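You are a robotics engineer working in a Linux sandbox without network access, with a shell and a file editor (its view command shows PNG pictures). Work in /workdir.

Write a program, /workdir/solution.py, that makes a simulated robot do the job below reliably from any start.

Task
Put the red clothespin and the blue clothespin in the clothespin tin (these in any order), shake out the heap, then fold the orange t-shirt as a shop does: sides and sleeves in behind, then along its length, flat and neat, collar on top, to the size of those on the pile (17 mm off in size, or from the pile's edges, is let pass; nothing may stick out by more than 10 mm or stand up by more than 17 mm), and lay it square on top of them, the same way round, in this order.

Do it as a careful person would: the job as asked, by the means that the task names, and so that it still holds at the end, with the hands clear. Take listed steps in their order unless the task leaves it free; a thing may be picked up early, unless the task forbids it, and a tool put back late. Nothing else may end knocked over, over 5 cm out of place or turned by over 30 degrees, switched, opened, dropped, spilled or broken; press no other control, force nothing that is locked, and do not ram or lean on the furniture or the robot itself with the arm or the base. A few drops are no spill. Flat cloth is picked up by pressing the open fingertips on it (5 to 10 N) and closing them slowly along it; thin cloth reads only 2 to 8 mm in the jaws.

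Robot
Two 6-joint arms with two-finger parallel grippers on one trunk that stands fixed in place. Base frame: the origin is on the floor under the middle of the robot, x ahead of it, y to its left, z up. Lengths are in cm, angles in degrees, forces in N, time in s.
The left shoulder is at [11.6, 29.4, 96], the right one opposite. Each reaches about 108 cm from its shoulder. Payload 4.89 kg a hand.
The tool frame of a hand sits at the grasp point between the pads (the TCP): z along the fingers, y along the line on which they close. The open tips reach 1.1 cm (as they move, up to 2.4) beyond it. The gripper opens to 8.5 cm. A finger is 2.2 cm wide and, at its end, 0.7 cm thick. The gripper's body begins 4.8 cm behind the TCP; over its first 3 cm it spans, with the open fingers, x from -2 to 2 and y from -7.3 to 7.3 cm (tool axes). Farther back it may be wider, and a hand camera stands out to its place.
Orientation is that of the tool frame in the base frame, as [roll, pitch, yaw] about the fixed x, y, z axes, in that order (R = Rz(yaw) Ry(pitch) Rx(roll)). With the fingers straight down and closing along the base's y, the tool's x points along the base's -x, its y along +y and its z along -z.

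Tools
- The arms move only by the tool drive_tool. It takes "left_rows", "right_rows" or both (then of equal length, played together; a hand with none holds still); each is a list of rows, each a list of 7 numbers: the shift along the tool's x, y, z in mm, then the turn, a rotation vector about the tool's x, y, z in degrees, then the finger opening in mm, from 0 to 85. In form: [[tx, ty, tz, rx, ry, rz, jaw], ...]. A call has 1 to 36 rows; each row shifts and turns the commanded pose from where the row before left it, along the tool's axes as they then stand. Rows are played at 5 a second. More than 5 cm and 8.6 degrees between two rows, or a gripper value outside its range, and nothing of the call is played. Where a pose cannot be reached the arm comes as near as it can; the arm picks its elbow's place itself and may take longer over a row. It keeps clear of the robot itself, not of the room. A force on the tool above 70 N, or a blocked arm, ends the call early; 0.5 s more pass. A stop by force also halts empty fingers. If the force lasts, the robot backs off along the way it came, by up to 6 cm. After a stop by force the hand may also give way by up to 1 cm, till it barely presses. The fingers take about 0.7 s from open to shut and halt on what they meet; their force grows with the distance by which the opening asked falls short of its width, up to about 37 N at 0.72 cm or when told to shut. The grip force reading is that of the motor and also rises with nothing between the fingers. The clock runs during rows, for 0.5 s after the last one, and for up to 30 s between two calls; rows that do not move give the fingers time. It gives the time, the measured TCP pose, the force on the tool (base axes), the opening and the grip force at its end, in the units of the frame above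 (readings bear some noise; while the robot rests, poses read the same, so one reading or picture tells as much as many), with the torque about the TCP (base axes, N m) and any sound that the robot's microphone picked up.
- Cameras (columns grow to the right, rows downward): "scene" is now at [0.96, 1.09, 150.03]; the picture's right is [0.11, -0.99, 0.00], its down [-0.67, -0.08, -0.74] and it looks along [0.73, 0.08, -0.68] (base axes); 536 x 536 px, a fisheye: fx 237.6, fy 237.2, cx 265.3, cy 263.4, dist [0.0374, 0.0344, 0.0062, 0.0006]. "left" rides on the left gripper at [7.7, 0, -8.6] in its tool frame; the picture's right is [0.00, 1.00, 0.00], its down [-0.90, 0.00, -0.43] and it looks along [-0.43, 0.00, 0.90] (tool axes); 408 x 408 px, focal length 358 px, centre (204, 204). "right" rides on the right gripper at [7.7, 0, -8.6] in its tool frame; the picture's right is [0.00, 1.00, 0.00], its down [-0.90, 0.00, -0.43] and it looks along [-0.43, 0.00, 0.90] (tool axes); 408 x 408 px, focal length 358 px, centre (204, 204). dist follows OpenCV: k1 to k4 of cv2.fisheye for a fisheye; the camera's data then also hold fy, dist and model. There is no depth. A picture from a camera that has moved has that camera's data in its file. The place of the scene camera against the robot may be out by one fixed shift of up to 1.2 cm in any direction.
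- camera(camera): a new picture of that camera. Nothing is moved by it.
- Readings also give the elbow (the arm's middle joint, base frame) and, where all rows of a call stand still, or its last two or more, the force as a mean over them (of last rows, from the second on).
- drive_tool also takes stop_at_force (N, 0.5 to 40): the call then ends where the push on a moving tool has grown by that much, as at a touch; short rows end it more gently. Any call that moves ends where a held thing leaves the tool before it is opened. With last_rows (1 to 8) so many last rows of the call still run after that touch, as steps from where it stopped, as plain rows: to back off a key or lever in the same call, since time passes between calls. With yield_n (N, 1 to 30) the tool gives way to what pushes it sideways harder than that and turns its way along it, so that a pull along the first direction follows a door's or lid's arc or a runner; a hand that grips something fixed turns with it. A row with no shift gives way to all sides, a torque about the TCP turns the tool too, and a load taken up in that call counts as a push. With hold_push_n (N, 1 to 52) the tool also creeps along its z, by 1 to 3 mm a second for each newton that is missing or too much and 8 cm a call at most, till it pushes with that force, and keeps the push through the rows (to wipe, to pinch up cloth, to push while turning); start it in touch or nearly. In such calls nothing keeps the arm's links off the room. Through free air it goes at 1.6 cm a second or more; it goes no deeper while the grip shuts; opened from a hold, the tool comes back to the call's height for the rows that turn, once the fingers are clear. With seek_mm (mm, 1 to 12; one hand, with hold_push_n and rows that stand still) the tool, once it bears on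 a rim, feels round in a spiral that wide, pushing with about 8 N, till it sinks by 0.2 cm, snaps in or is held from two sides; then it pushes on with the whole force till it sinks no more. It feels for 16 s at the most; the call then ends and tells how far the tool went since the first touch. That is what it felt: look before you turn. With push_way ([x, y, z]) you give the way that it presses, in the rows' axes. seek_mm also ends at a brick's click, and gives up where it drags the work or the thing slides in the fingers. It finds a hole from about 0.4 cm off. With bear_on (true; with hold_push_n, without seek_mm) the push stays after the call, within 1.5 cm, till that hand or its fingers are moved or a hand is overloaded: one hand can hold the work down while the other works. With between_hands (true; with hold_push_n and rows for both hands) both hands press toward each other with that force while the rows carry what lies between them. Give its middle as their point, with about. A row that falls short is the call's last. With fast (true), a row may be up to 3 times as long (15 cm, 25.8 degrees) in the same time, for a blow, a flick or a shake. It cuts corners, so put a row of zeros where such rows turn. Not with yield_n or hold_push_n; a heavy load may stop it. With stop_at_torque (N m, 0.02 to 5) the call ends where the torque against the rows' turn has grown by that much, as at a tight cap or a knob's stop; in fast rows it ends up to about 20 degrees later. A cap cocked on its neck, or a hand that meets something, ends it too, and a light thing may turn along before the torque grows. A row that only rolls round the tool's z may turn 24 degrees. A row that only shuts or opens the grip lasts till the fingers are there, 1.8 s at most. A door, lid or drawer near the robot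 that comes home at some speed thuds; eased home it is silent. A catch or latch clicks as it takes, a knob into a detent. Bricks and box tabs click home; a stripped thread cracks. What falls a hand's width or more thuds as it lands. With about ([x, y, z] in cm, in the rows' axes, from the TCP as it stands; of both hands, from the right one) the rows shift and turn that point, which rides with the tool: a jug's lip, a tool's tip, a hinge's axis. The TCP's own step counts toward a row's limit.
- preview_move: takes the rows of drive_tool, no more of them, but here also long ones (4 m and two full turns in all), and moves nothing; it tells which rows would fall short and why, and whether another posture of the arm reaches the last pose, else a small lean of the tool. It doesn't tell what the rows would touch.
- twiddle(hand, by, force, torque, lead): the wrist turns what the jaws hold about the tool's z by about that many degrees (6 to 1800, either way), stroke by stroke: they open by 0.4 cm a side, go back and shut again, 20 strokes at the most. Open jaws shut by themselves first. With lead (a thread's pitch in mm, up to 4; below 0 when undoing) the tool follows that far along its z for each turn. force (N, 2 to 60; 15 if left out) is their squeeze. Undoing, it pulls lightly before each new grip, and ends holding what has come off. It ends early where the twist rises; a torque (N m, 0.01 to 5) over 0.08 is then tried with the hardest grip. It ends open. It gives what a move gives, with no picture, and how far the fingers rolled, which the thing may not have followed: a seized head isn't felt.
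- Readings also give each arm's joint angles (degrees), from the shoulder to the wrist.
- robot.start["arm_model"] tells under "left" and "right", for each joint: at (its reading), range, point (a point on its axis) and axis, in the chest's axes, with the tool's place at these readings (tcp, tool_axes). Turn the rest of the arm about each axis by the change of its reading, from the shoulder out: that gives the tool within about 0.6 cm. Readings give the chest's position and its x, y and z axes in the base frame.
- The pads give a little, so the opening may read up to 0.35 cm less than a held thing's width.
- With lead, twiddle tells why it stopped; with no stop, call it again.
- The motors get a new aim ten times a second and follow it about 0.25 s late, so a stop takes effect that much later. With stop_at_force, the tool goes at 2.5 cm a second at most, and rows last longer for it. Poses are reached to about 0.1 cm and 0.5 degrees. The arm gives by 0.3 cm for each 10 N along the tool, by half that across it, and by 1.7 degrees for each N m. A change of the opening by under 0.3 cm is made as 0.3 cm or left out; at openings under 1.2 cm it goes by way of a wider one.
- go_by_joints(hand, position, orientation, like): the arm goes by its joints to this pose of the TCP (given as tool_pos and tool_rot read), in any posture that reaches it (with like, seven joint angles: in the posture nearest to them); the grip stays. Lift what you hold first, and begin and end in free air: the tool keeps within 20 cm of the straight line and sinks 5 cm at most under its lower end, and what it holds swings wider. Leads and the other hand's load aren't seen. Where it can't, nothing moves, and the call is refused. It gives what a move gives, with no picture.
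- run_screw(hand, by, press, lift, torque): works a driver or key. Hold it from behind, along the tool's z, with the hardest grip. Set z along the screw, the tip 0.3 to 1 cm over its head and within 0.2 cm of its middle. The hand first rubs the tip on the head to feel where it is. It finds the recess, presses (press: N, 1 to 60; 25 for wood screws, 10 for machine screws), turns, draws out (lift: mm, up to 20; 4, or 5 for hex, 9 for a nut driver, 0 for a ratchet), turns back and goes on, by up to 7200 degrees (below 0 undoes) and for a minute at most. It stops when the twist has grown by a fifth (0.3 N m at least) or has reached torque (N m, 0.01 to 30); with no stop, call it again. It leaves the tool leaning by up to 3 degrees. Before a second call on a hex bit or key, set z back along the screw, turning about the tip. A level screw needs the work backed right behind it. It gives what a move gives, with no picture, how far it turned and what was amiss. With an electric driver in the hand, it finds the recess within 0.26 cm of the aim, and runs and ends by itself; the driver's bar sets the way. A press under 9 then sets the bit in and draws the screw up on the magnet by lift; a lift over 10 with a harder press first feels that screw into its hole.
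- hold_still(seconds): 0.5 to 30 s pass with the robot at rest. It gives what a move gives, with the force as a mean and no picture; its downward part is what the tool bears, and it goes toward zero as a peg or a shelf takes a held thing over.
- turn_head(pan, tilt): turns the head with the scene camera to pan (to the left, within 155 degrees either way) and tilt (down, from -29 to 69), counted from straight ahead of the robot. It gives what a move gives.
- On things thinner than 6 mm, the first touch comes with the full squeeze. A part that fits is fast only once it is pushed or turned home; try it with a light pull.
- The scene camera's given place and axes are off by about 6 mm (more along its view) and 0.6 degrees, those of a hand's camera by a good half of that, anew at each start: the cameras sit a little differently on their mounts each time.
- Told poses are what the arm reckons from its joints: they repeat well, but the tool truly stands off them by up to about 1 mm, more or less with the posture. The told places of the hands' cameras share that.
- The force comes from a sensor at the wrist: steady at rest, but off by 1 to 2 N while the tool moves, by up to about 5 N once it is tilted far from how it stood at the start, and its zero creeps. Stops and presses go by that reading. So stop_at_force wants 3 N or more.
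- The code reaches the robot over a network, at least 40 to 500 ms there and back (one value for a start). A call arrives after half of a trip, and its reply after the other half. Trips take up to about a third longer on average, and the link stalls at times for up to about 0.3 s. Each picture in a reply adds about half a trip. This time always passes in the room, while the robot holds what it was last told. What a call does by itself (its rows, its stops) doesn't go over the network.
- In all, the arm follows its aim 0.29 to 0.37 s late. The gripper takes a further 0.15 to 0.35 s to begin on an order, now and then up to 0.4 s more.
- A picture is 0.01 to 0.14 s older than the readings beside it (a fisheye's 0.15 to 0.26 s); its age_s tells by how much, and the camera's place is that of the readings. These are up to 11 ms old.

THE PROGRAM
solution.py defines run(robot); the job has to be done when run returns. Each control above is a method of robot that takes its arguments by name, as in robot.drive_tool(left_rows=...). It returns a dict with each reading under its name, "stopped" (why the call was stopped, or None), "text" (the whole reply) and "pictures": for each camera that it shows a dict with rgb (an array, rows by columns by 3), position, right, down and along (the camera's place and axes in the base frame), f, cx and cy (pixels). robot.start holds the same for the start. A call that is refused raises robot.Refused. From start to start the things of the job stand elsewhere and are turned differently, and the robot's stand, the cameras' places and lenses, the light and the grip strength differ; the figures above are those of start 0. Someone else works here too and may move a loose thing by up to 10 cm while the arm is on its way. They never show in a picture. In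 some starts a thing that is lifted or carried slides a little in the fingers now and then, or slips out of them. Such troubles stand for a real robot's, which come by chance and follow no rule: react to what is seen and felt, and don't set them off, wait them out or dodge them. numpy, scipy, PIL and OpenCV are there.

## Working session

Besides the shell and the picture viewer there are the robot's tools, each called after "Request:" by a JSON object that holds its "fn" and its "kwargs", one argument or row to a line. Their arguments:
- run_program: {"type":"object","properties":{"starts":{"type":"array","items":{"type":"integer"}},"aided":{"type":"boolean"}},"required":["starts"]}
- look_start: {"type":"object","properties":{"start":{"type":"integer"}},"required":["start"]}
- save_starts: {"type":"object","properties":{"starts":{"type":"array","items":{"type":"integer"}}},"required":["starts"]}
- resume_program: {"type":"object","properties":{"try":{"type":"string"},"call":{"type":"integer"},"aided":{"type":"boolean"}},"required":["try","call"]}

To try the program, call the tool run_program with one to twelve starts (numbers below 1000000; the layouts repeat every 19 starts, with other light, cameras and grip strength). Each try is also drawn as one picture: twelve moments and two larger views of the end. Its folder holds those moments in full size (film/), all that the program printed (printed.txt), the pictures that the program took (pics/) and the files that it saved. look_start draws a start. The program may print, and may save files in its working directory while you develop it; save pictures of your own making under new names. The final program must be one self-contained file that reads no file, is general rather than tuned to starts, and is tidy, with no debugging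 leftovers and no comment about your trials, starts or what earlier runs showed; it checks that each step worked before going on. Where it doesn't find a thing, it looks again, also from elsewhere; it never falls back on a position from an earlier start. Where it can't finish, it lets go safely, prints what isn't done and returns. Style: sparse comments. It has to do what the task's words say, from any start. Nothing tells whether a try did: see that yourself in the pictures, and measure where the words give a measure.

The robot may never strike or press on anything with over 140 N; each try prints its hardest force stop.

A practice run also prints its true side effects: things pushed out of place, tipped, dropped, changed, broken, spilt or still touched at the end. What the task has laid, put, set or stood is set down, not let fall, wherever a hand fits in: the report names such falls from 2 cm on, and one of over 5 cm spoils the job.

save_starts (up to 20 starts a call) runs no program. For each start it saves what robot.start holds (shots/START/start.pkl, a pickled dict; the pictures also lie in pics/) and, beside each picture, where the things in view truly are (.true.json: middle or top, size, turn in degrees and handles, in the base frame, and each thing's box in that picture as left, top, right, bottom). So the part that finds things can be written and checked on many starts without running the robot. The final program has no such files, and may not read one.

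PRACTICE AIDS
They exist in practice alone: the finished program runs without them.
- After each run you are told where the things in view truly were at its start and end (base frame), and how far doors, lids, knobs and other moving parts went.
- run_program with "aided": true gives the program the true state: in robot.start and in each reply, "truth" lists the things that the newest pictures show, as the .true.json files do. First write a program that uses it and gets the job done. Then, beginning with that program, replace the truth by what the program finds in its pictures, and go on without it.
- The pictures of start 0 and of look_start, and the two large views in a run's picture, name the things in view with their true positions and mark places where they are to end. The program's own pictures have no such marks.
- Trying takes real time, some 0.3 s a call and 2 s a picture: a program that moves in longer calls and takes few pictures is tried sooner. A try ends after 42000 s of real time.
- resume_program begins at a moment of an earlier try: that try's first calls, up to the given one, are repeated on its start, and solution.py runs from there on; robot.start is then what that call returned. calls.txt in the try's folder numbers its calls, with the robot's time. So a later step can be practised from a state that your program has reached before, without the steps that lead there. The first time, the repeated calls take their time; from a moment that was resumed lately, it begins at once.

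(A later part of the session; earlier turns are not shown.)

View /tmp/o.png

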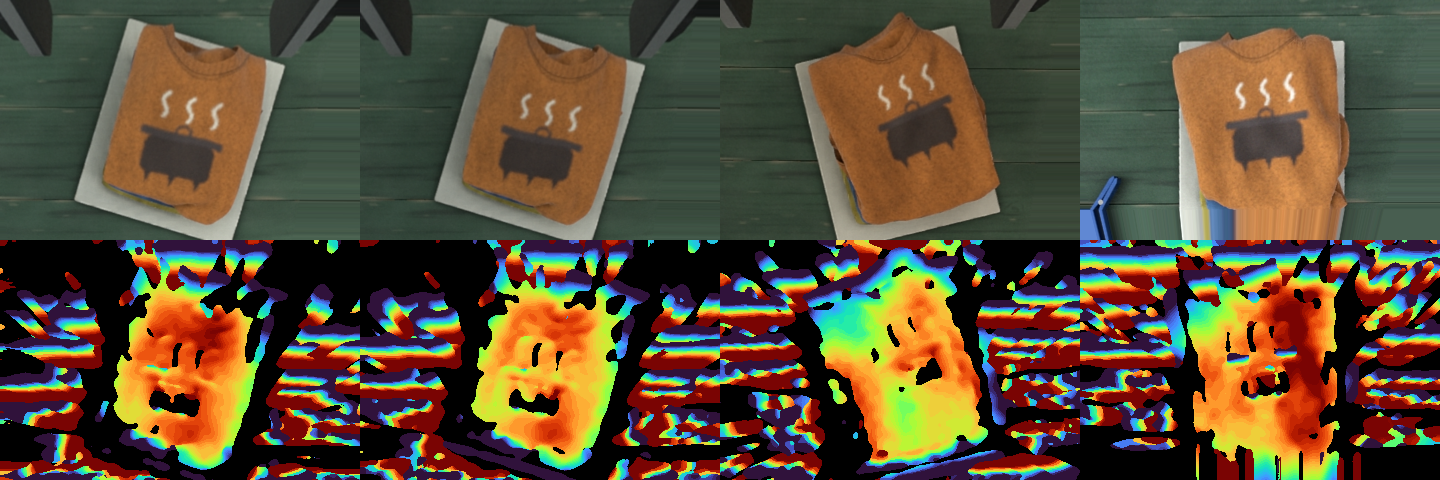

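```bash
cd /workdir/dev; wc -l src/*.py e6.py; cat src/00_core.py
```

```text
  402 src/00_core.py
   52 src/05_calib.py
  137 src/10_pins.py
  160 src/20_sight.py
  187 src/30_hands.py
  307 src/40_unfold.py
  143 src/50_fold.py
  200 src/60_stack.py
   38 src/70_run.py
   60 e6.py
 1686 total
import contextlib
import copy
import itertools

import cv2
import numpy as np
from scipy import ndimage, optimize, spatial, stats
from scipy.spatial.transform import Rotation
import time, pickle  #dbg
T0 = time.time()  #dbg
V = {}  #dbg

HANDS = ("left", "right")
OTHER = {"left": "right", "right": "left"}
SIDE = {"left": 1.0, "right": -1.0}
TABLE_Z = 74.0
TABLE = (58.0, 126.0, -59.0, 59.0)
TIP = 2.4
GIVE = 0.03
UP = np.array([0.0, 0.0, 1.0])


class Trouble(Exception):
    """A step could not be carried out."""


def unit(v):
    v = np.asarray(v, float)
    return v / (np.linalg.norm(v, axis=-1, keepdims=True) + 1e-12)


def heading(v):
    return float(np.degrees(np.arctan2(v[1], v[0])))


def way(angle):
    return np.array([np.cos(np.radians(angle)), np.sin(np.radians(angle))])


def wrap(angle, period=360.0):
    return (angle + period / 2) % period - period / 2


def above(xy, height=0.0):
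    return np.array([xy[0], xy[1], TABLE_Z + height])


def turn(axis, angle):
    return Rotation.from_rotvec(unit(axis) * np.radians(angle)).as_matrix()


def fingers_down(yaw=0.0, lean=0.0, toward=None):
    """Tool axes; at yaw 0 the jaws close along y. The tips lean toward the given heading."""
    x, y = way(yaw if toward is None else toward)
    return turn([y, -x, 0], lean) @ turn(UP, yaw) @ np.diag([-1.0, 1.0, -1.0])


def attitude(rot):
    """Lean (a level rotation vector) and yaw of tool axes, in degrees."""
    lean = unit(np.cross(-UP, rot[:, 2])) * np.arccos(np.clip(-rot[2, 2], -1, 1))
    upright = Rotation.from_rotvec(-lean).as_matrix() @ rot
    return np.array([*np.degrees(lean[:2]), wrap(heading(-upright[:, 0]) + 10) - 10])


def blend(first, second, share):
    """Tool axes in between; the yaw never passes through half a turn, where the wrist ends."""
    x, y, yaw = (1 - share) * attitude(first) + share * attitude(second)
    return Rotation.from_rotvec([x, y, 0], degrees=True).as_matrix() @ fingers_down(yaw)


def angle_between(first, second):
    return np.degrees(np.arccos(np.clip((np.trace(first.T @ second) - 1) / 2, -1, 1)))


class Arm:
    """Kinematics of one arm, from the robot's own model."""

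    def __init__(self, model, chest):
        self.used = [i for i, axis in enumerate(model["axis"]) if np.any(axis)]
        self.zero = np.radians(np.array(model["at"])[self.used])
        self.limits = np.radians(np.array(model["range"])[self.used])
        self.points = np.array(model["point"])[self.used] + chest
        self.axes = unit(np.array(model["axis"])[self.used])
        self.tcp = np.array(model["tcp"]) + chest
        self.tool = Rotation.from_matrix(np.array(model["tool_axes"]).T).as_matrix()
        self.foot, self.yaw = self.points[0, :2], attitude(self.tool)[2]

    def forward(self, q):
        rot, shift, points, axes = np.eye(3), np.zeros(3), [], []
        steps = Rotation.from_rotvec(self.axes * (q - self.zero)[:, None]).as_matrix()
        for point, axis, step in zip(self.points, self.axes, steps):
            points.append(rot @ point + shift)
            axes.append(rot @ axis)
            shift = shift + rot @ (point - step @ point)
            rot = rot @ step
        return rot @ self.tcp + shift, rot @ self.tool, np.array(points), np.array(axes)

    def solve(self, tcp, rot):
        q = self.zero + np.r_[np.zeros(5), 0.7 * self.axes[5, 2] * np.radians(attitude(rot)[2] - self.yaw)]
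        for _ in range(40):
            here, axes_now, points, axes = self.forward(q)
            miss = np.r_[tcp - here, 30 * Rotation.from_matrix(rot @ axes_now.T).as_rotvec()]
            if np.abs(miss).max() < 0.05:
                return q
            jac = np.vstack([np.cross(axes, here - points).T, 30 * axes.T])
            step = np.linalg.solve(jac.T @ jac + np.eye(6), jac.T @ miss)
            q = np.clip(q + step * min(1.0, 0.35 / np.abs(step).max()), *self.limits.T)
        return None

    def balls(self, tip, rot):
        """Spheres (x, y, z, radius) that cover the arm at this pose; None if it is out of reach or meets the table."""
        q = self.solve(tip - TIP * rot[:, 2], rot)
        if q is None or q[2] < np.radians(14):
            return None
        tcp, _, (_, shoulder, elbow, wrist, bend, flange), axes = self.forward(q)
        along = rot[:, 2]
        upper = elbow + axes[1] * ((shoulder - elbow) @ axes[1])
        links = ((shoulder, upper, 6), (upper, elbow, 6.5), (elbow, wrist, 4.8), (wrist, bend, 6),
                 (bend + 0.3 * (bend - flange), flange, 6), (flange - 4 * along, tcp - 9 * along, 5),
                 (tcp - 9 * along, tcp + rot @ [7.7, 0, -9.5], 3.2), (tcp + rot @ [0, -4, -6], tcp + rot @ [0, 4, -6], 2.5),
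                 (tcp - 5 * along, tcp, 2.5))
        shares = np.linspace(0, 1, 9)[:, None]
        balls = np.vstack([np.c_[start + shares * (end - start), np.full(9, radius)] for start, end, radius in links])
        x, _, z, radius = balls[:-18].T
        return None if np.any((z - radius < TABLE_Z + 0.5) & (x + radius > TABLE[0])) else balls

    def reaches(self, tip, rot):
        return self.balls(tip, rot) is not None


def gap(first, second):
    """Clearance between two sets of spheres."""
    if first is None or second is None:
        return -np.inf
    return (np.linalg.norm(first[:, None, :3] - second[:, :3], axis=-1) - first[:, 3:] - second[:, 3]).min()


class Picture:
    """One camera picture with its geometry."""

    def __init__(self, data, tool=None, opening=None):
        self.rgb = np.ascontiguousarray(data["rgb"], np.uint8)
        self.place = np.array(data["position"], float)
        self.axes = np.array([data["right"], data["down"], data["along"]], float).T
        self.focal = np.array([data["f"], data.get("fy", data["f"])], float)
        self.centre = np.array([data["cx"], data["cy"]], float) - 0.5
        self.dist = data["dist"] if data.get("model") == "fisheye" else None
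        self.clear = np.ones(self.rgb.shape[:2], np.uint8)
        if tool is not None:
            self.hide_fingers(*tool, opening)

    def hide_fingers(self, tip, rot, opening):
        end, gap = 0.3 - 1.3 * (opening / 8.5) ** 2.8, opening / 2
        pad = ((1.4, gap - 0.4, end), (1.4, gap + 1.2, end), (1.4, gap - 0.4, -6), (1.7, gap + 2.0, end - 3), (1.9, gap + 2.2, -6))
        knuckle = ((2.2, gap + 1.0, end - 4), (2.2, gap + 3.0, end - 4), (2.2, gap + 5.0, -6.2), (2.2, gap + 1.0, -6.2))
        for side in (1, -1):
            for part in (pad, knuckle):
                corners = np.array([(x * half, side * y, z) for x in (1, -1) for half, y, z in part])
                hull = cv2.convexHull(self.project(tip + corners @ rot.T).astype(np.int32))
                cv2.fillConvexPoly(self.clear, hull, 0)

    def project(self, points):
        local = (np.asarray(points, float) - self.place) @ self.axes
        flat, depth = local[..., :2], local[..., 2:]
        if self.dist is None:
            return self.centre + self.focal * flat / np.maximum(depth, 0.5)
        radius = np.linalg.norm(flat, axis=-1, keepdims=True) + 1e-9
        angle = np.arctan2(radius, depth)
        bent = angle * (1 + sum(k * angle ** (2 * i + 2) for i, k in enumerate(self.dist)))
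        return self.centre + self.focal * flat * bent / radius

    def rays(self, pixels):
        flat = (np.asarray(pixels, float) - self.centre) / self.focal
        if self.dist is None:
            return unit(np.concatenate([flat, np.ones_like(flat[..., :1])], -1)) @ self.axes.T
        bent = np.linalg.norm(flat, axis=-1, keepdims=True) + 1e-9
        angle = bent.copy()
        for _ in range(12):
            angle = bent / (1 + sum(k * angle ** (2 * i + 2) for i, k in enumerate(self.dist)))
        return np.concatenate([flat / bent * np.sin(angle), np.cos(angle)], -1) @ self.axes.T

    def on_plane(self, pixels, height=0.0):
        rays = self.rays(pixels)
        return (self.place + rays * (TABLE_Z + height - self.place[2]) / rays[..., 2:])[..., :2]


class Grid:
    """A map of the table seen from above: rows run along -x, columns along -y."""

    def __init__(self, box=TABLE, cell=0.2):
        self.corner, self.cell = np.array([box[1], box[3]], float), cell
        self.shape = (int((box[1] - box[0]) / cell), int((box[3] - box[2]) / cell))
        self.xy = self.place(np.stack(np.indices(self.shape), -1))

    def place(self, cells):
        return self.corner - np.asarray(cells, float) * self.cell

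    def cells(self, xy):
        return (self.corner - np.asarray(xy, float)) / self.cell

    def read(self, layer, xy):
        return ndimage.map_coordinates(layer, np.moveaxis(self.cells(np.atleast_2d(xy)), -1, 0), order=1, mode="nearest")

    def view(self, picture, height=0.0):
        """The picture laid on a level plane, and where it shows that plane."""
        points = np.dstack([self.xy, np.full(self.shape, TABLE_Z + height)])
        u, v = np.moveaxis(picture.project(points).astype(np.float32), -1, 0)
        rgb = cv2.remap(picture.rgb.astype(np.float32), u, v, cv2.INTER_LINEAR, borderMode=cv2.BORDER_REPLICATE)
        return rgb, cv2.remap(picture.clear, u, v, cv2.INTER_NEAREST) > 0


def tints(rgb):
    """Redness and blueness (log ratios to green), and brightness."""
    logs = np.log(np.asarray(rgb, np.float32) + 4)
    return logs[..., 0] - logs[..., 1], logs[..., 2] - logs[..., 1], np.max(rgb, -1)


def blobs(mask, least=1):
    count, labels, stats, _ = cv2.connectedComponentsWithStats(mask.astype(np.uint8))
    order = sorted(range(1, count), key=lambda i: -stats[i, cv2.CC_STAT_AREA])
    return [labels == i for i in order if stats[i, cv2.CC_STAT_AREA] >= least]


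def disc(radius):
    return cv2.getStructuringElement(cv2.MORPH_ELLIPSE, (2 * int(radius) + 1,) * 2)


def morph(mask, operation, radius):
    return cv2.morphologyEx(mask.astype(np.uint8), operation, disc(radius)) > 0


class Rig:
    """Moves the hands by fingertip poses in the base frame, and takes pictures."""

    def __init__(self, robot):
        self.robot, self.now = robot, robot.start
        chest = np.array(self.now["chest position"], float)
        model = self.now.get("arm_model") or DEV_MODEL  #dbg
        self.arms = {h: Arm(model[h], chest) for h in HANDS}  #dbg
        #rel self.arms = {h: Arm(self.now["arm_model"][h], chest) for h in HANDS}
        self.jaw = {h: min(85.0, 10 * self.width(h)) for h in HANDS}
        self.mount = {h: np.zeros(6) for h in HANDS}
        self.shots, self.truth = 0, {}  #dbg
        for h in HANDS:  #dbg
            if self.now[h + "_finger_force"] > 8: self.jaw[h] = 0.0  #dbg

    def pose(self, hand):
        rot = Rotation.from_euler("xyz", self.now[hand + "_tool_rot"], degrees=True).as_matrix()
        return np.array(self.now[hand + "_tool_pos"], float) + TIP * rot[:, 2], rot

    def tip(self, hand):
        return self.pose(hand)[0]

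    def width(self, hand):
        return float(self.now[hand + "_grip_width"])

    def force(self, hand):
        return np.array(self.now[hand + "_contact_force"], float)

    def holds(self, hand):
        return self.jaw[hand] < 4 and self.width(hand) > 0.05

    def give(self, hand):
        """How far the commanded pose lies beyond a hand that presses on the table."""
        push = self.force(hand)[2]
        pressing = push > 2 and self.tip(hand)[2] < TABLE_Z + 8
        return -UP * min(push * GIVE, 0.45) * pressing

    def play(self, tracks, **options):
        """Plays one (tip, axes, jaw) per row and hand; tells why it stopped, if it did."""
        for first in range(0, len(next(iter(tracks.values()))), 36):
            rows = {}
            for hand, track in tracks.items():
                tip, rot = self.pose(hand)
                tip = tip + self.give(hand)
                rows[hand + "_rows"] = []
                for new_tip, new_rot, jaw in track[first:first + 36]:
                    shift = rot.T @ (new_tip - tip - TIP * (new_rot[:, 2] - rot[:, 2]))
                    twist = Rotation.from_matrix(rot.T @ new_rot).as_rotvec(degrees=True)
                    rows[hand + "_rows"].append([float(v) for v in (*10 * shift, *twist, np.clip(jaw, 0, 85))])
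                    tip, rot, self.jaw[hand] = new_tip, new_rot, jaw
            self.now = self.robot.drive_tool(**rows, **options)
            for hand in tracks: self.say("  drive%d %s" % (len(rows[hand + "_rows"]), options or ""), hand)  #dbg
            if self.now["stopped"]: print("  stopped:", self.now["stopped"])  #dbg
            extra = [l for l in self.now["text"].split("\n") if l and not l.startswith(("t:", "left_", "right_", "left joints", "right joints", "chest", "head", "truth", "stopped"))]  #dbg
            if extra: print("  text:", extra)  #dbg
            if self.now["stopped"] or "out of reach" in self.now["text"]:
                return self.now["stopped"] or "out of reach"
        return None

    def tracks(self, routes, step=4.5, swing=8.3, start=None):
        """Rows through the waypoints (tip, axes, jaw) of each hand; None keeps a value."""
        last = {h: (*(start[h] if start else self.pose(h)), self.jaw[h]) for h in routes}
        tracks = {h: [] for h in routes}
        for k in range(max(len(route) for route in routes.values())):
            goal, count = {}, 1
            for hand, route in routes.items():
                given = [*(route[k] if k < len(route) else ()), None, None, None]
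                goal[hand] = [old if new is None else np.array(new, float) for old, new in zip(last[hand], given)]
                change = attitude(goal[hand][1]) - attitude(last[hand][1])
                length = np.linalg.norm(goal[hand][0] - last[hand][0]) + TIP * np.radians(np.linalg.norm(change[:2]))
                count = max(count, int(np.ceil(max(length / step, np.linalg.norm(change) / swing))))
            while True:
                shares = np.linspace(0, 1, count + 1)
                rots = {h: [blend(last[h][1], goal[h][1], u) for u in shares] for h in routes}
                if all(angle_between(a, b) <= swing for h in routes for a, b in zip(rots[h], rots[h][1:])):
                    break
                count += 1
            for hand in routes:
                tip, (new_tip, _, jaw) = last[hand][0], goal[hand]
                tracks[hand] += [(tip + u * (new_tip - tip), rot, float(jaw)) for u, rot in zip(shares[1:], rots[hand][1:])]
            last = goal
        return tracks

    def clear(self, routes, start=None, margin=3.0):
        """Whether the arms can follow the routes and keep off each other. Arms not in start don't count."""
        poses = dict(start or {h: self.pose(h) for h in HANDS})
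        balls = {h: self.arms[h].balls(*pose) for h, pose in poses.items()}
        if len(balls) == 2 and not start:
            margin = min(margin, max(gap(*balls.values()), 0.5) - 0.5)
        tracks = self.tracks(routes, 7, 18, poses)
        for row in reversed(list(zip(*tracks.values()))):
            balls.update({h: self.arms[h].balls(tip, rot) for h, (tip, rot, _) in zip(tracks, row)})
            if any(balls[h] is None for h in tracks):
                return False
            if len(balls) == 2 and all(b is not None for b in balls.values()) and gap(*balls.values()) < margin:
                return False
        return True

    def rest(self, hand):
        return above((56, 44 * SIDE[hand]), 30), fingers_down(attitude(self.pose(hand)[1])[2])

    def lifted(self, hand, tip, rot):
        """A waypoint over a pose at the table, drawn in if the arm is at full stretch."""
        inward = unit(self.arms[hand].foot - tip[:2])
        places = [above(tip[:2] + back * inward, 8) for back in (0, 1, 2, 4, 7)]
        return next((place for place in places if self.arms[hand].reaches(place + [0.5, 0, 1], rot)), places[-1]), rot

    def travel(self, goals):
        """Brings empty hands to their goals through free air; a hand without one makes way if need be."""
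        rise = {h: [self.lifted(h, *self.pose(h))] for h in HANDS if self.tip(h)[2] < TABLE_Z + 6.5}
        rest = {h: self.rest(h) for h in HANDS}
        plans = [{h: [goals[h]] for h in goals}, {h: [goals.get(h, rest[h])] for h in HANDS}]
        plans.append({h: [(tip + np.r_[9 * unit(self.arms[h].foot - tip[:2]), 0], *more), goals[h]] for h, (tip, *more) in goals.items()})
        for first in HANDS:
            plans.append({h: [goals.get(h, rest[h])] if h == first else [(), goals.get(h, ())] for h in HANDS})
            plans.append({h: [rest[h]] * (1 if h == first else 2) + [goals.get(h, ())] for h in HANDS})
        for margin in (7.0, 2.5):
            for plan in plans:
                routes = {h: rise.get(h, [()] * bool(rise)) + plan.get(h, []) for h in HANDS if h in plan or h in rise}
                if self.clear(routes, margin=margin):
                    stopped = self.move(routes)
                    if stopped:
                        raise Trouble(stopped)
                    return
        raise Trouble("no clear way for the arms")

    def move(self, routes, step=4.5, swing=8.3, **options):
        return self.play(self.tracks(routes, step, swing), **options)

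    def go(self, hand, tip=None, rot=None, jaw=None, **options):
        return self.move({hand: [(tip, rot, jaw)]}, **options)

    def set_jaws(self, hands, openings, **options):
        rows = [[0.0] * 6 + [float(jaw)] for jaw in openings]
        self.now = self.robot.drive_tool(**{h + "_rows": rows for h in hands}, **options)
        self.jaw.update({h: float(openings[-1]) for h in hands})
        for hand in hands: self.say("  jaws %s %s" % (list(openings), options or ""), hand)  #dbg
        if self.now["stopped"]: print("  stopped:", self.now["stopped"])  #dbg

    def look(self, camera):
        reply = self.robot.camera(camera=camera)
        data = reply["pictures"][camera]
        self.keep(camera, reply)  #dbg
        if camera == "scene":
            return Picture(data)
        picture = remounted(Picture(data), self.mount[camera])
        picture.hide_fingers(*self.pose(camera), self.width(camera))
        return picture

    def keep(self, camera, reply):  #dbg
        things = reply.get("truth") or []  #dbg
        things = things.get("things") if isinstance(things, dict) else things  #dbg
        fresh = {t["name"]: t for t in things}  #dbg
        self.truth.update(fresh)  #dbg
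        if "mesh" in fresh: self.shots += 1; return  #dbg
        with open("shot_%03d_%s.pkl" % (self.shots, camera), "wb") as f:  #dbg
            pickle.dump({"camera": camera, "data": reply["pictures"][camera], "truth": fresh, "mount": dict(self.mount), "now": {k: v for k, v in self.now.items() if k not in ("pictures", "arm_model")}}, f)  #dbg
        t = fresh.get("orange t-shirt")  #dbg
        print("  shot", self.shots, camera, t and (t["own_corners"], t["neck"], t["lies_open"], t["top_z"]))  #dbg
        self.shots += 1  #dbg

    def say(self, tag, hand):  #dbg
        print("[%.1f|%.0f]" % (self.now["t"], time.time() - T0), tag, hand, self.tip(hand).round(2).tolist(), self.now[hand + "_tool_rot"], "F", self.now[hand + "_contact_force"], "w", self.width(hand), self.now[hand + "_finger_force"], flush=True)  #dbg


def remounted(picture, error):
    """The picture with its camera shifted and turned, in the camera's own axes."""
    moved = copy.copy(picture)
    moved.place = picture.place + picture.axes @ error[:3]
    moved.axes = picture.axes @ Rotation.from_rotvec(error[3:]).as_matrix()
    return moved
```

```bash
cd /workdir/dev; cat src/10_pins.py src/05_calib.py
```

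```text
PINS = ("blue", "red")
PIN_HEIGHT = 1.5
TIN_RADIUS, TIN_HEIGHT, TIN_FLOOR = 5.5, 5.0, 0.4


def find_pin(picture, colour, height=0.0):
    """Middle and heading of the clothespin, or None."""
    grid = Grid(cell=0.1 if picture.place[2] < TABLE_Z + 30 else 0.15)
    rgb, seen = grid.view(picture, height + 0.6 * PIN_HEIGHT)
    red, blue, _ = tints(cv2.GaussianBlur(rgb, (0, 0), 1))
    mask = (red > 0.45) & (blue > -0.12 - 0.3 * red) if colour == "red" else (blue > 0.2) & (red < -0.2)
    rim = morph(~seen, cv2.MORPH_DILATE, 2)
    for blob in blobs(morph(mask & seen, cv2.MORPH_CLOSE, 0.5 / grid.cell), 5 / grid.cell ** 2):
        middle, sides, angle = cv2.minAreaRect(grid.xy[blob].astype(np.float32))
        if 5.5 < max(sides) < 9.5 and min(sides) < 3.6 and not (blob & rim).any():
            spread = np.cov(grid.xy[blob].T)
            along = np.linalg.eigh(spread)[1][:, 1]
            mean = grid.xy[blob].mean(0)
            return mean + along * ((middle - mean) @ along), heading(along)
    return None


def find_tin(picture):
    """Middle of the tin, from the fit of its outline, or None."""
    grid = Grid(cell=0.4)
    red, blue, light = tints(cv2.GaussianBlur(picture.rgb.astype(np.float32), (0, 0), 1))
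    ground, seen = grid.view(picture)
    ground_red = tints(ground)[0][seen]
    if ground_red.size < 200:
        return None
    green = np.percentile(ground_red, 20)
    grey = (red > green + 0.16) & (red < green + 0.45) & (blue > -0.5) & (blue < 0.15)
    bare = (red < green + 0.16) & (blue < 0.1)
    vote = (grey.astype(np.float32) - bare) * picture.clear
    ring = np.array([way(a) for a in range(0, 360, 10)])

    def outline(middle, radius):
        points = [above(middle + radius * r, z) for r in ring for z in (0.3, TIN_HEIGHT)]
        hull = cv2.convexHull(np.round(picture.project(points) * 8).astype(np.int32))
        return cv2.fillConvexPoly(np.zeros_like(picture.clear), hull, 1, shift=3) > 0

    def score(middle):
        inside = outline(middle, TIN_RADIUS)
        return vote[inside].sum() - 0.5 * vote[outline(middle, TIN_RADIUS + 0.6) & ~inside].sum()

    u, v = np.moveaxis(picture.project(np.dstack([grid.xy, np.full(grid.shape, TABLE_Z + TIN_HEIGHT)])).astype(np.float32), -1, 0)
    level = cv2.remap(vote, u, v, cv2.INTER_LINEAR)
    outer = disc(1.45 * TIN_RADIUS / grid.cell).astype(np.float32)
    inner = disc(TIN_RADIUS / grid.cell).astype(np.float32)
    inner = np.pad(inner, (len(outer) - len(inner)) // 2)
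    match = cv2.filter2D(level, -1, inner / inner.sum() - (outer - inner) / (outer - inner).sum(), borderType=cv2.BORDER_REPLICATE)
    if match.max() < 0.6:
        return None
    middle = grid.place(np.unravel_index(match.argmax(), match.shape))
    for stride in (1.0, 1.0, 0.5, 0.5, 0.25, 0.12):
        middle = max((middle + stride * np.array([i, j]) for i in (0, -1, 1) for j in (0, -1, 1)), key=score)
    inside = outline(middle, TIN_RADIUS) & (picture.clear > 0)
    return middle if bare[inside].mean() < 0.12 else None




def search(rig, finder, name, hands=HANDS):
    """Looks over the table from one place after another until the finder sees its thing."""
    for hand in hands:
        for x, y, height in ((68, 38, 26), (80, 42, 28), (66, 22, 26), (62, 50, 24), (82, 20, 30)):
            rig.travel({hand: (above((x, y * SIDE[hand]), height), fingers_down(), 85)})
            found = finder(rig.look(hand))
            if found is not None:
                return found
    raise Trouble(f"the {name} is not in view")


def look_into_tin(rig):
    """The tin's middle and the clothespins that lie in it, seen from close above."""
    for _ in range(3):
        tin = search(rig, find_tin, "clothespin tin")
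        hand = "left" if tin[1] > 0 else "right"
        rig.travel({hand: (above(tin, 17), fingers_down(-90 * SIDE[hand]), 85)})
        picture = rig.look(hand)
        tin = find_tin(picture)
        if tin is not None:
            pins = {colour: find_pin(picture, colour, TIN_FLOOR) for colour in PINS}
            return tin, {colour: pin[0] for colour, pin in pins.items() if pin and np.linalg.norm(pin[0] - tin) < TIN_RADIUS - 1}
    raise Trouble("the clothespin tin is not where it seemed")


def pick_pin(rig, hand, colour):
    """Takes the clothespin by its sides; tells whether it is in the fingers."""
    pin, around = search(rig, lambda picture: find_pin(picture, colour), colour + " clothespin"), -90 * SIDE[hand]
    for _ in range(3):
        xy, rot = pin[0], fingers_down(around + wrap(pin[1] - around, 180))
        rig.travel({hand: (above(xy, 9), rot, 32)})
        pin = find_pin(rig.look(hand), colour)
        if pin is None:
            return False
        if np.linalg.norm(pin[0] - xy) < 1.5:
            break
    xy, rot = pin[0], fingers_down(attitude(rot)[2] + wrap(pin[1] - attitude(rot)[2], 180))
    rig.go(hand, above(xy, 5.5), rot)
    if not rig.go(hand, above(xy, 0.35), step=0.5, stop_at_force=8):
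        rig.set_jaws([hand], [0, 0])
    rig.go(hand, above(xy, TIN_HEIGHT + 2.5))
    return rig.holds(hand)


def drop_pin(rig, hand, tin, others):
    """Sets the held clothespin down on the tin's floor, beside what lies there."""
    rot = fingers_down(-90 * SIDE[hand])
    beside = np.array([-1.25 if others and np.mean(others, 0)[0] > tin[0] else 1.25, 0])
    rig.go(hand, above(tin + beside, 13), rot)
    for height in (13, 24):
        rig.go(hand, above(tin + beside, height))
        seen = find_tin(rig.look(hand))
        if seen is not None:
            tin = seen
            break
    rig.move({hand: [(above(tin + beside, 9),), (above(tin + beside, TIN_HEIGHT + 1),)]})
    if rig.holds(hand):
        rig.go(hand, above(tin + beside, TIN_FLOOR + 0.4), step=0.4, stop_at_force=4)
        rig.set_jaws([hand], [10 * rig.width(hand) + 10])
    rig.go(hand, above(rig.tip(hand), 10), step=2.5)


def stow_pins(rig):
    for _ in range(9):
        tin, inside = look_into_tin(rig)
        print("TIN", tin, inside)  #dbg
        missing = [colour for colour in PINS if colour not in inside]
        if not missing:
            return
        hand = "left" if tin[1] > 0 else "right"
        if pick_pin(rig, hand, missing[0]):
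            drop_pin(rig, hand, tin, list(inside.values()))
    raise Trouble(f"the {missing[0]} clothespin is not in the tin")


def table_matches(first, second):
    """Pixels of the same spots of the table's grain in two pictures."""
    grid = Grid(cell=0.1)
    maps, bare = [], np.ones(grid.shape, bool)
    for picture in (first, second):
        rgb, seen = grid.view(picture)
        red, blue, _ = tints(cv2.blur(rgb, (5, 5)))
        if not seen.any():
            return np.zeros((2, 0, 2))
        bare &= seen & morph(np.hypot(red - np.median(red[seen]), blue - np.median(blue[seen])) < 0.1, cv2.MORPH_CLOSE, 4)
        logs = np.log(rgb.mean(-1) + 4)
        maps.append(cv2.GaussianBlur(logs, (0, 0), 1.2) - cv2.GaussianBlur(logs, (0, 0), 6))
    half, search = 20, 18
    usable = ndimage.minimum_filter(bare, 2 * half + 17, mode="constant")
    spots = []
    for r, c in np.argwhere(usable[::15, ::15]) * 15:
        far = half + search
        window = maps[1][max(r - far, 0):r + far + 1, max(c - far, 0):c + far + 1]
        if window.shape != (2 * far + 1,) * 2:
            continue
        score = cv2.matchTemplate(window, maps[0][r - half:r + half + 1, c - half:c + half + 1], cv2.TM_CCOEFF_NORMED)
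        i, j = np.unravel_index(score.argmax(), score.shape)
        if score[i, j] > 0.7 and 0 < i < 2 * search and 0 < j < 2 * search:
            fine = [(a - b) / (2 * (a + b - 2 * top) - 1e-9) for a, top, b in (score[i - 1:i + 2, j], score[i, j - 1:j + 2])]
            moved = np.array([r + i - search, c + j - search]) + fine
            spots.append((first.project(above(grid.place((r, c)))), second.project(above(grid.place(moved)))))
    return np.array(spots).reshape(-1, 2, 2).swapaxes(0, 1)


def mount_error(pictures):
    """How a hand camera sits on its mount, from pictures of the table taken at several poses."""
    pairs = [(a, b, *table_matches(a, b)) for a, b in itertools.combinations(pictures, 2)]
    usual = np.array([0.35, 0.35, 0.5, 0.006, 0.006, 0.006])

    def misses(error):
        apart = [remounted(a, error).on_plane(here) - remounted(b, error).on_plane(there) for a, b, here, there in pairs]
        return np.r_[np.vstack(apart).ravel() / 0.04, error / usual]

    fit = optimize.least_squares(misses, np.zeros(6), x_scale=usual, loss="soft_l1")
    print("calib", [len(p[2]) for p in pairs], (fit.x / usual).round(2), np.median(np.abs(fit.fun)) * 0.04)  #dbg
    return fit.x


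def calibrate(rig):
    pictures = {h: [] for h in HANDS}
    for x, height, yaw in ((72, 26, 0), (68, 14, -75), (68, 14, 75), (68, 7, 0)):
        rig.travel({h: (above((x, 8 + 20 * SIDE[h]), height), fingers_down(yaw), 85) for h in HANDS})
        for hand in HANDS:
            pictures[hand].append(rig.look(hand))
    rig.mount = {h: mount_error(pictures[h]) for h in HANDS}
```

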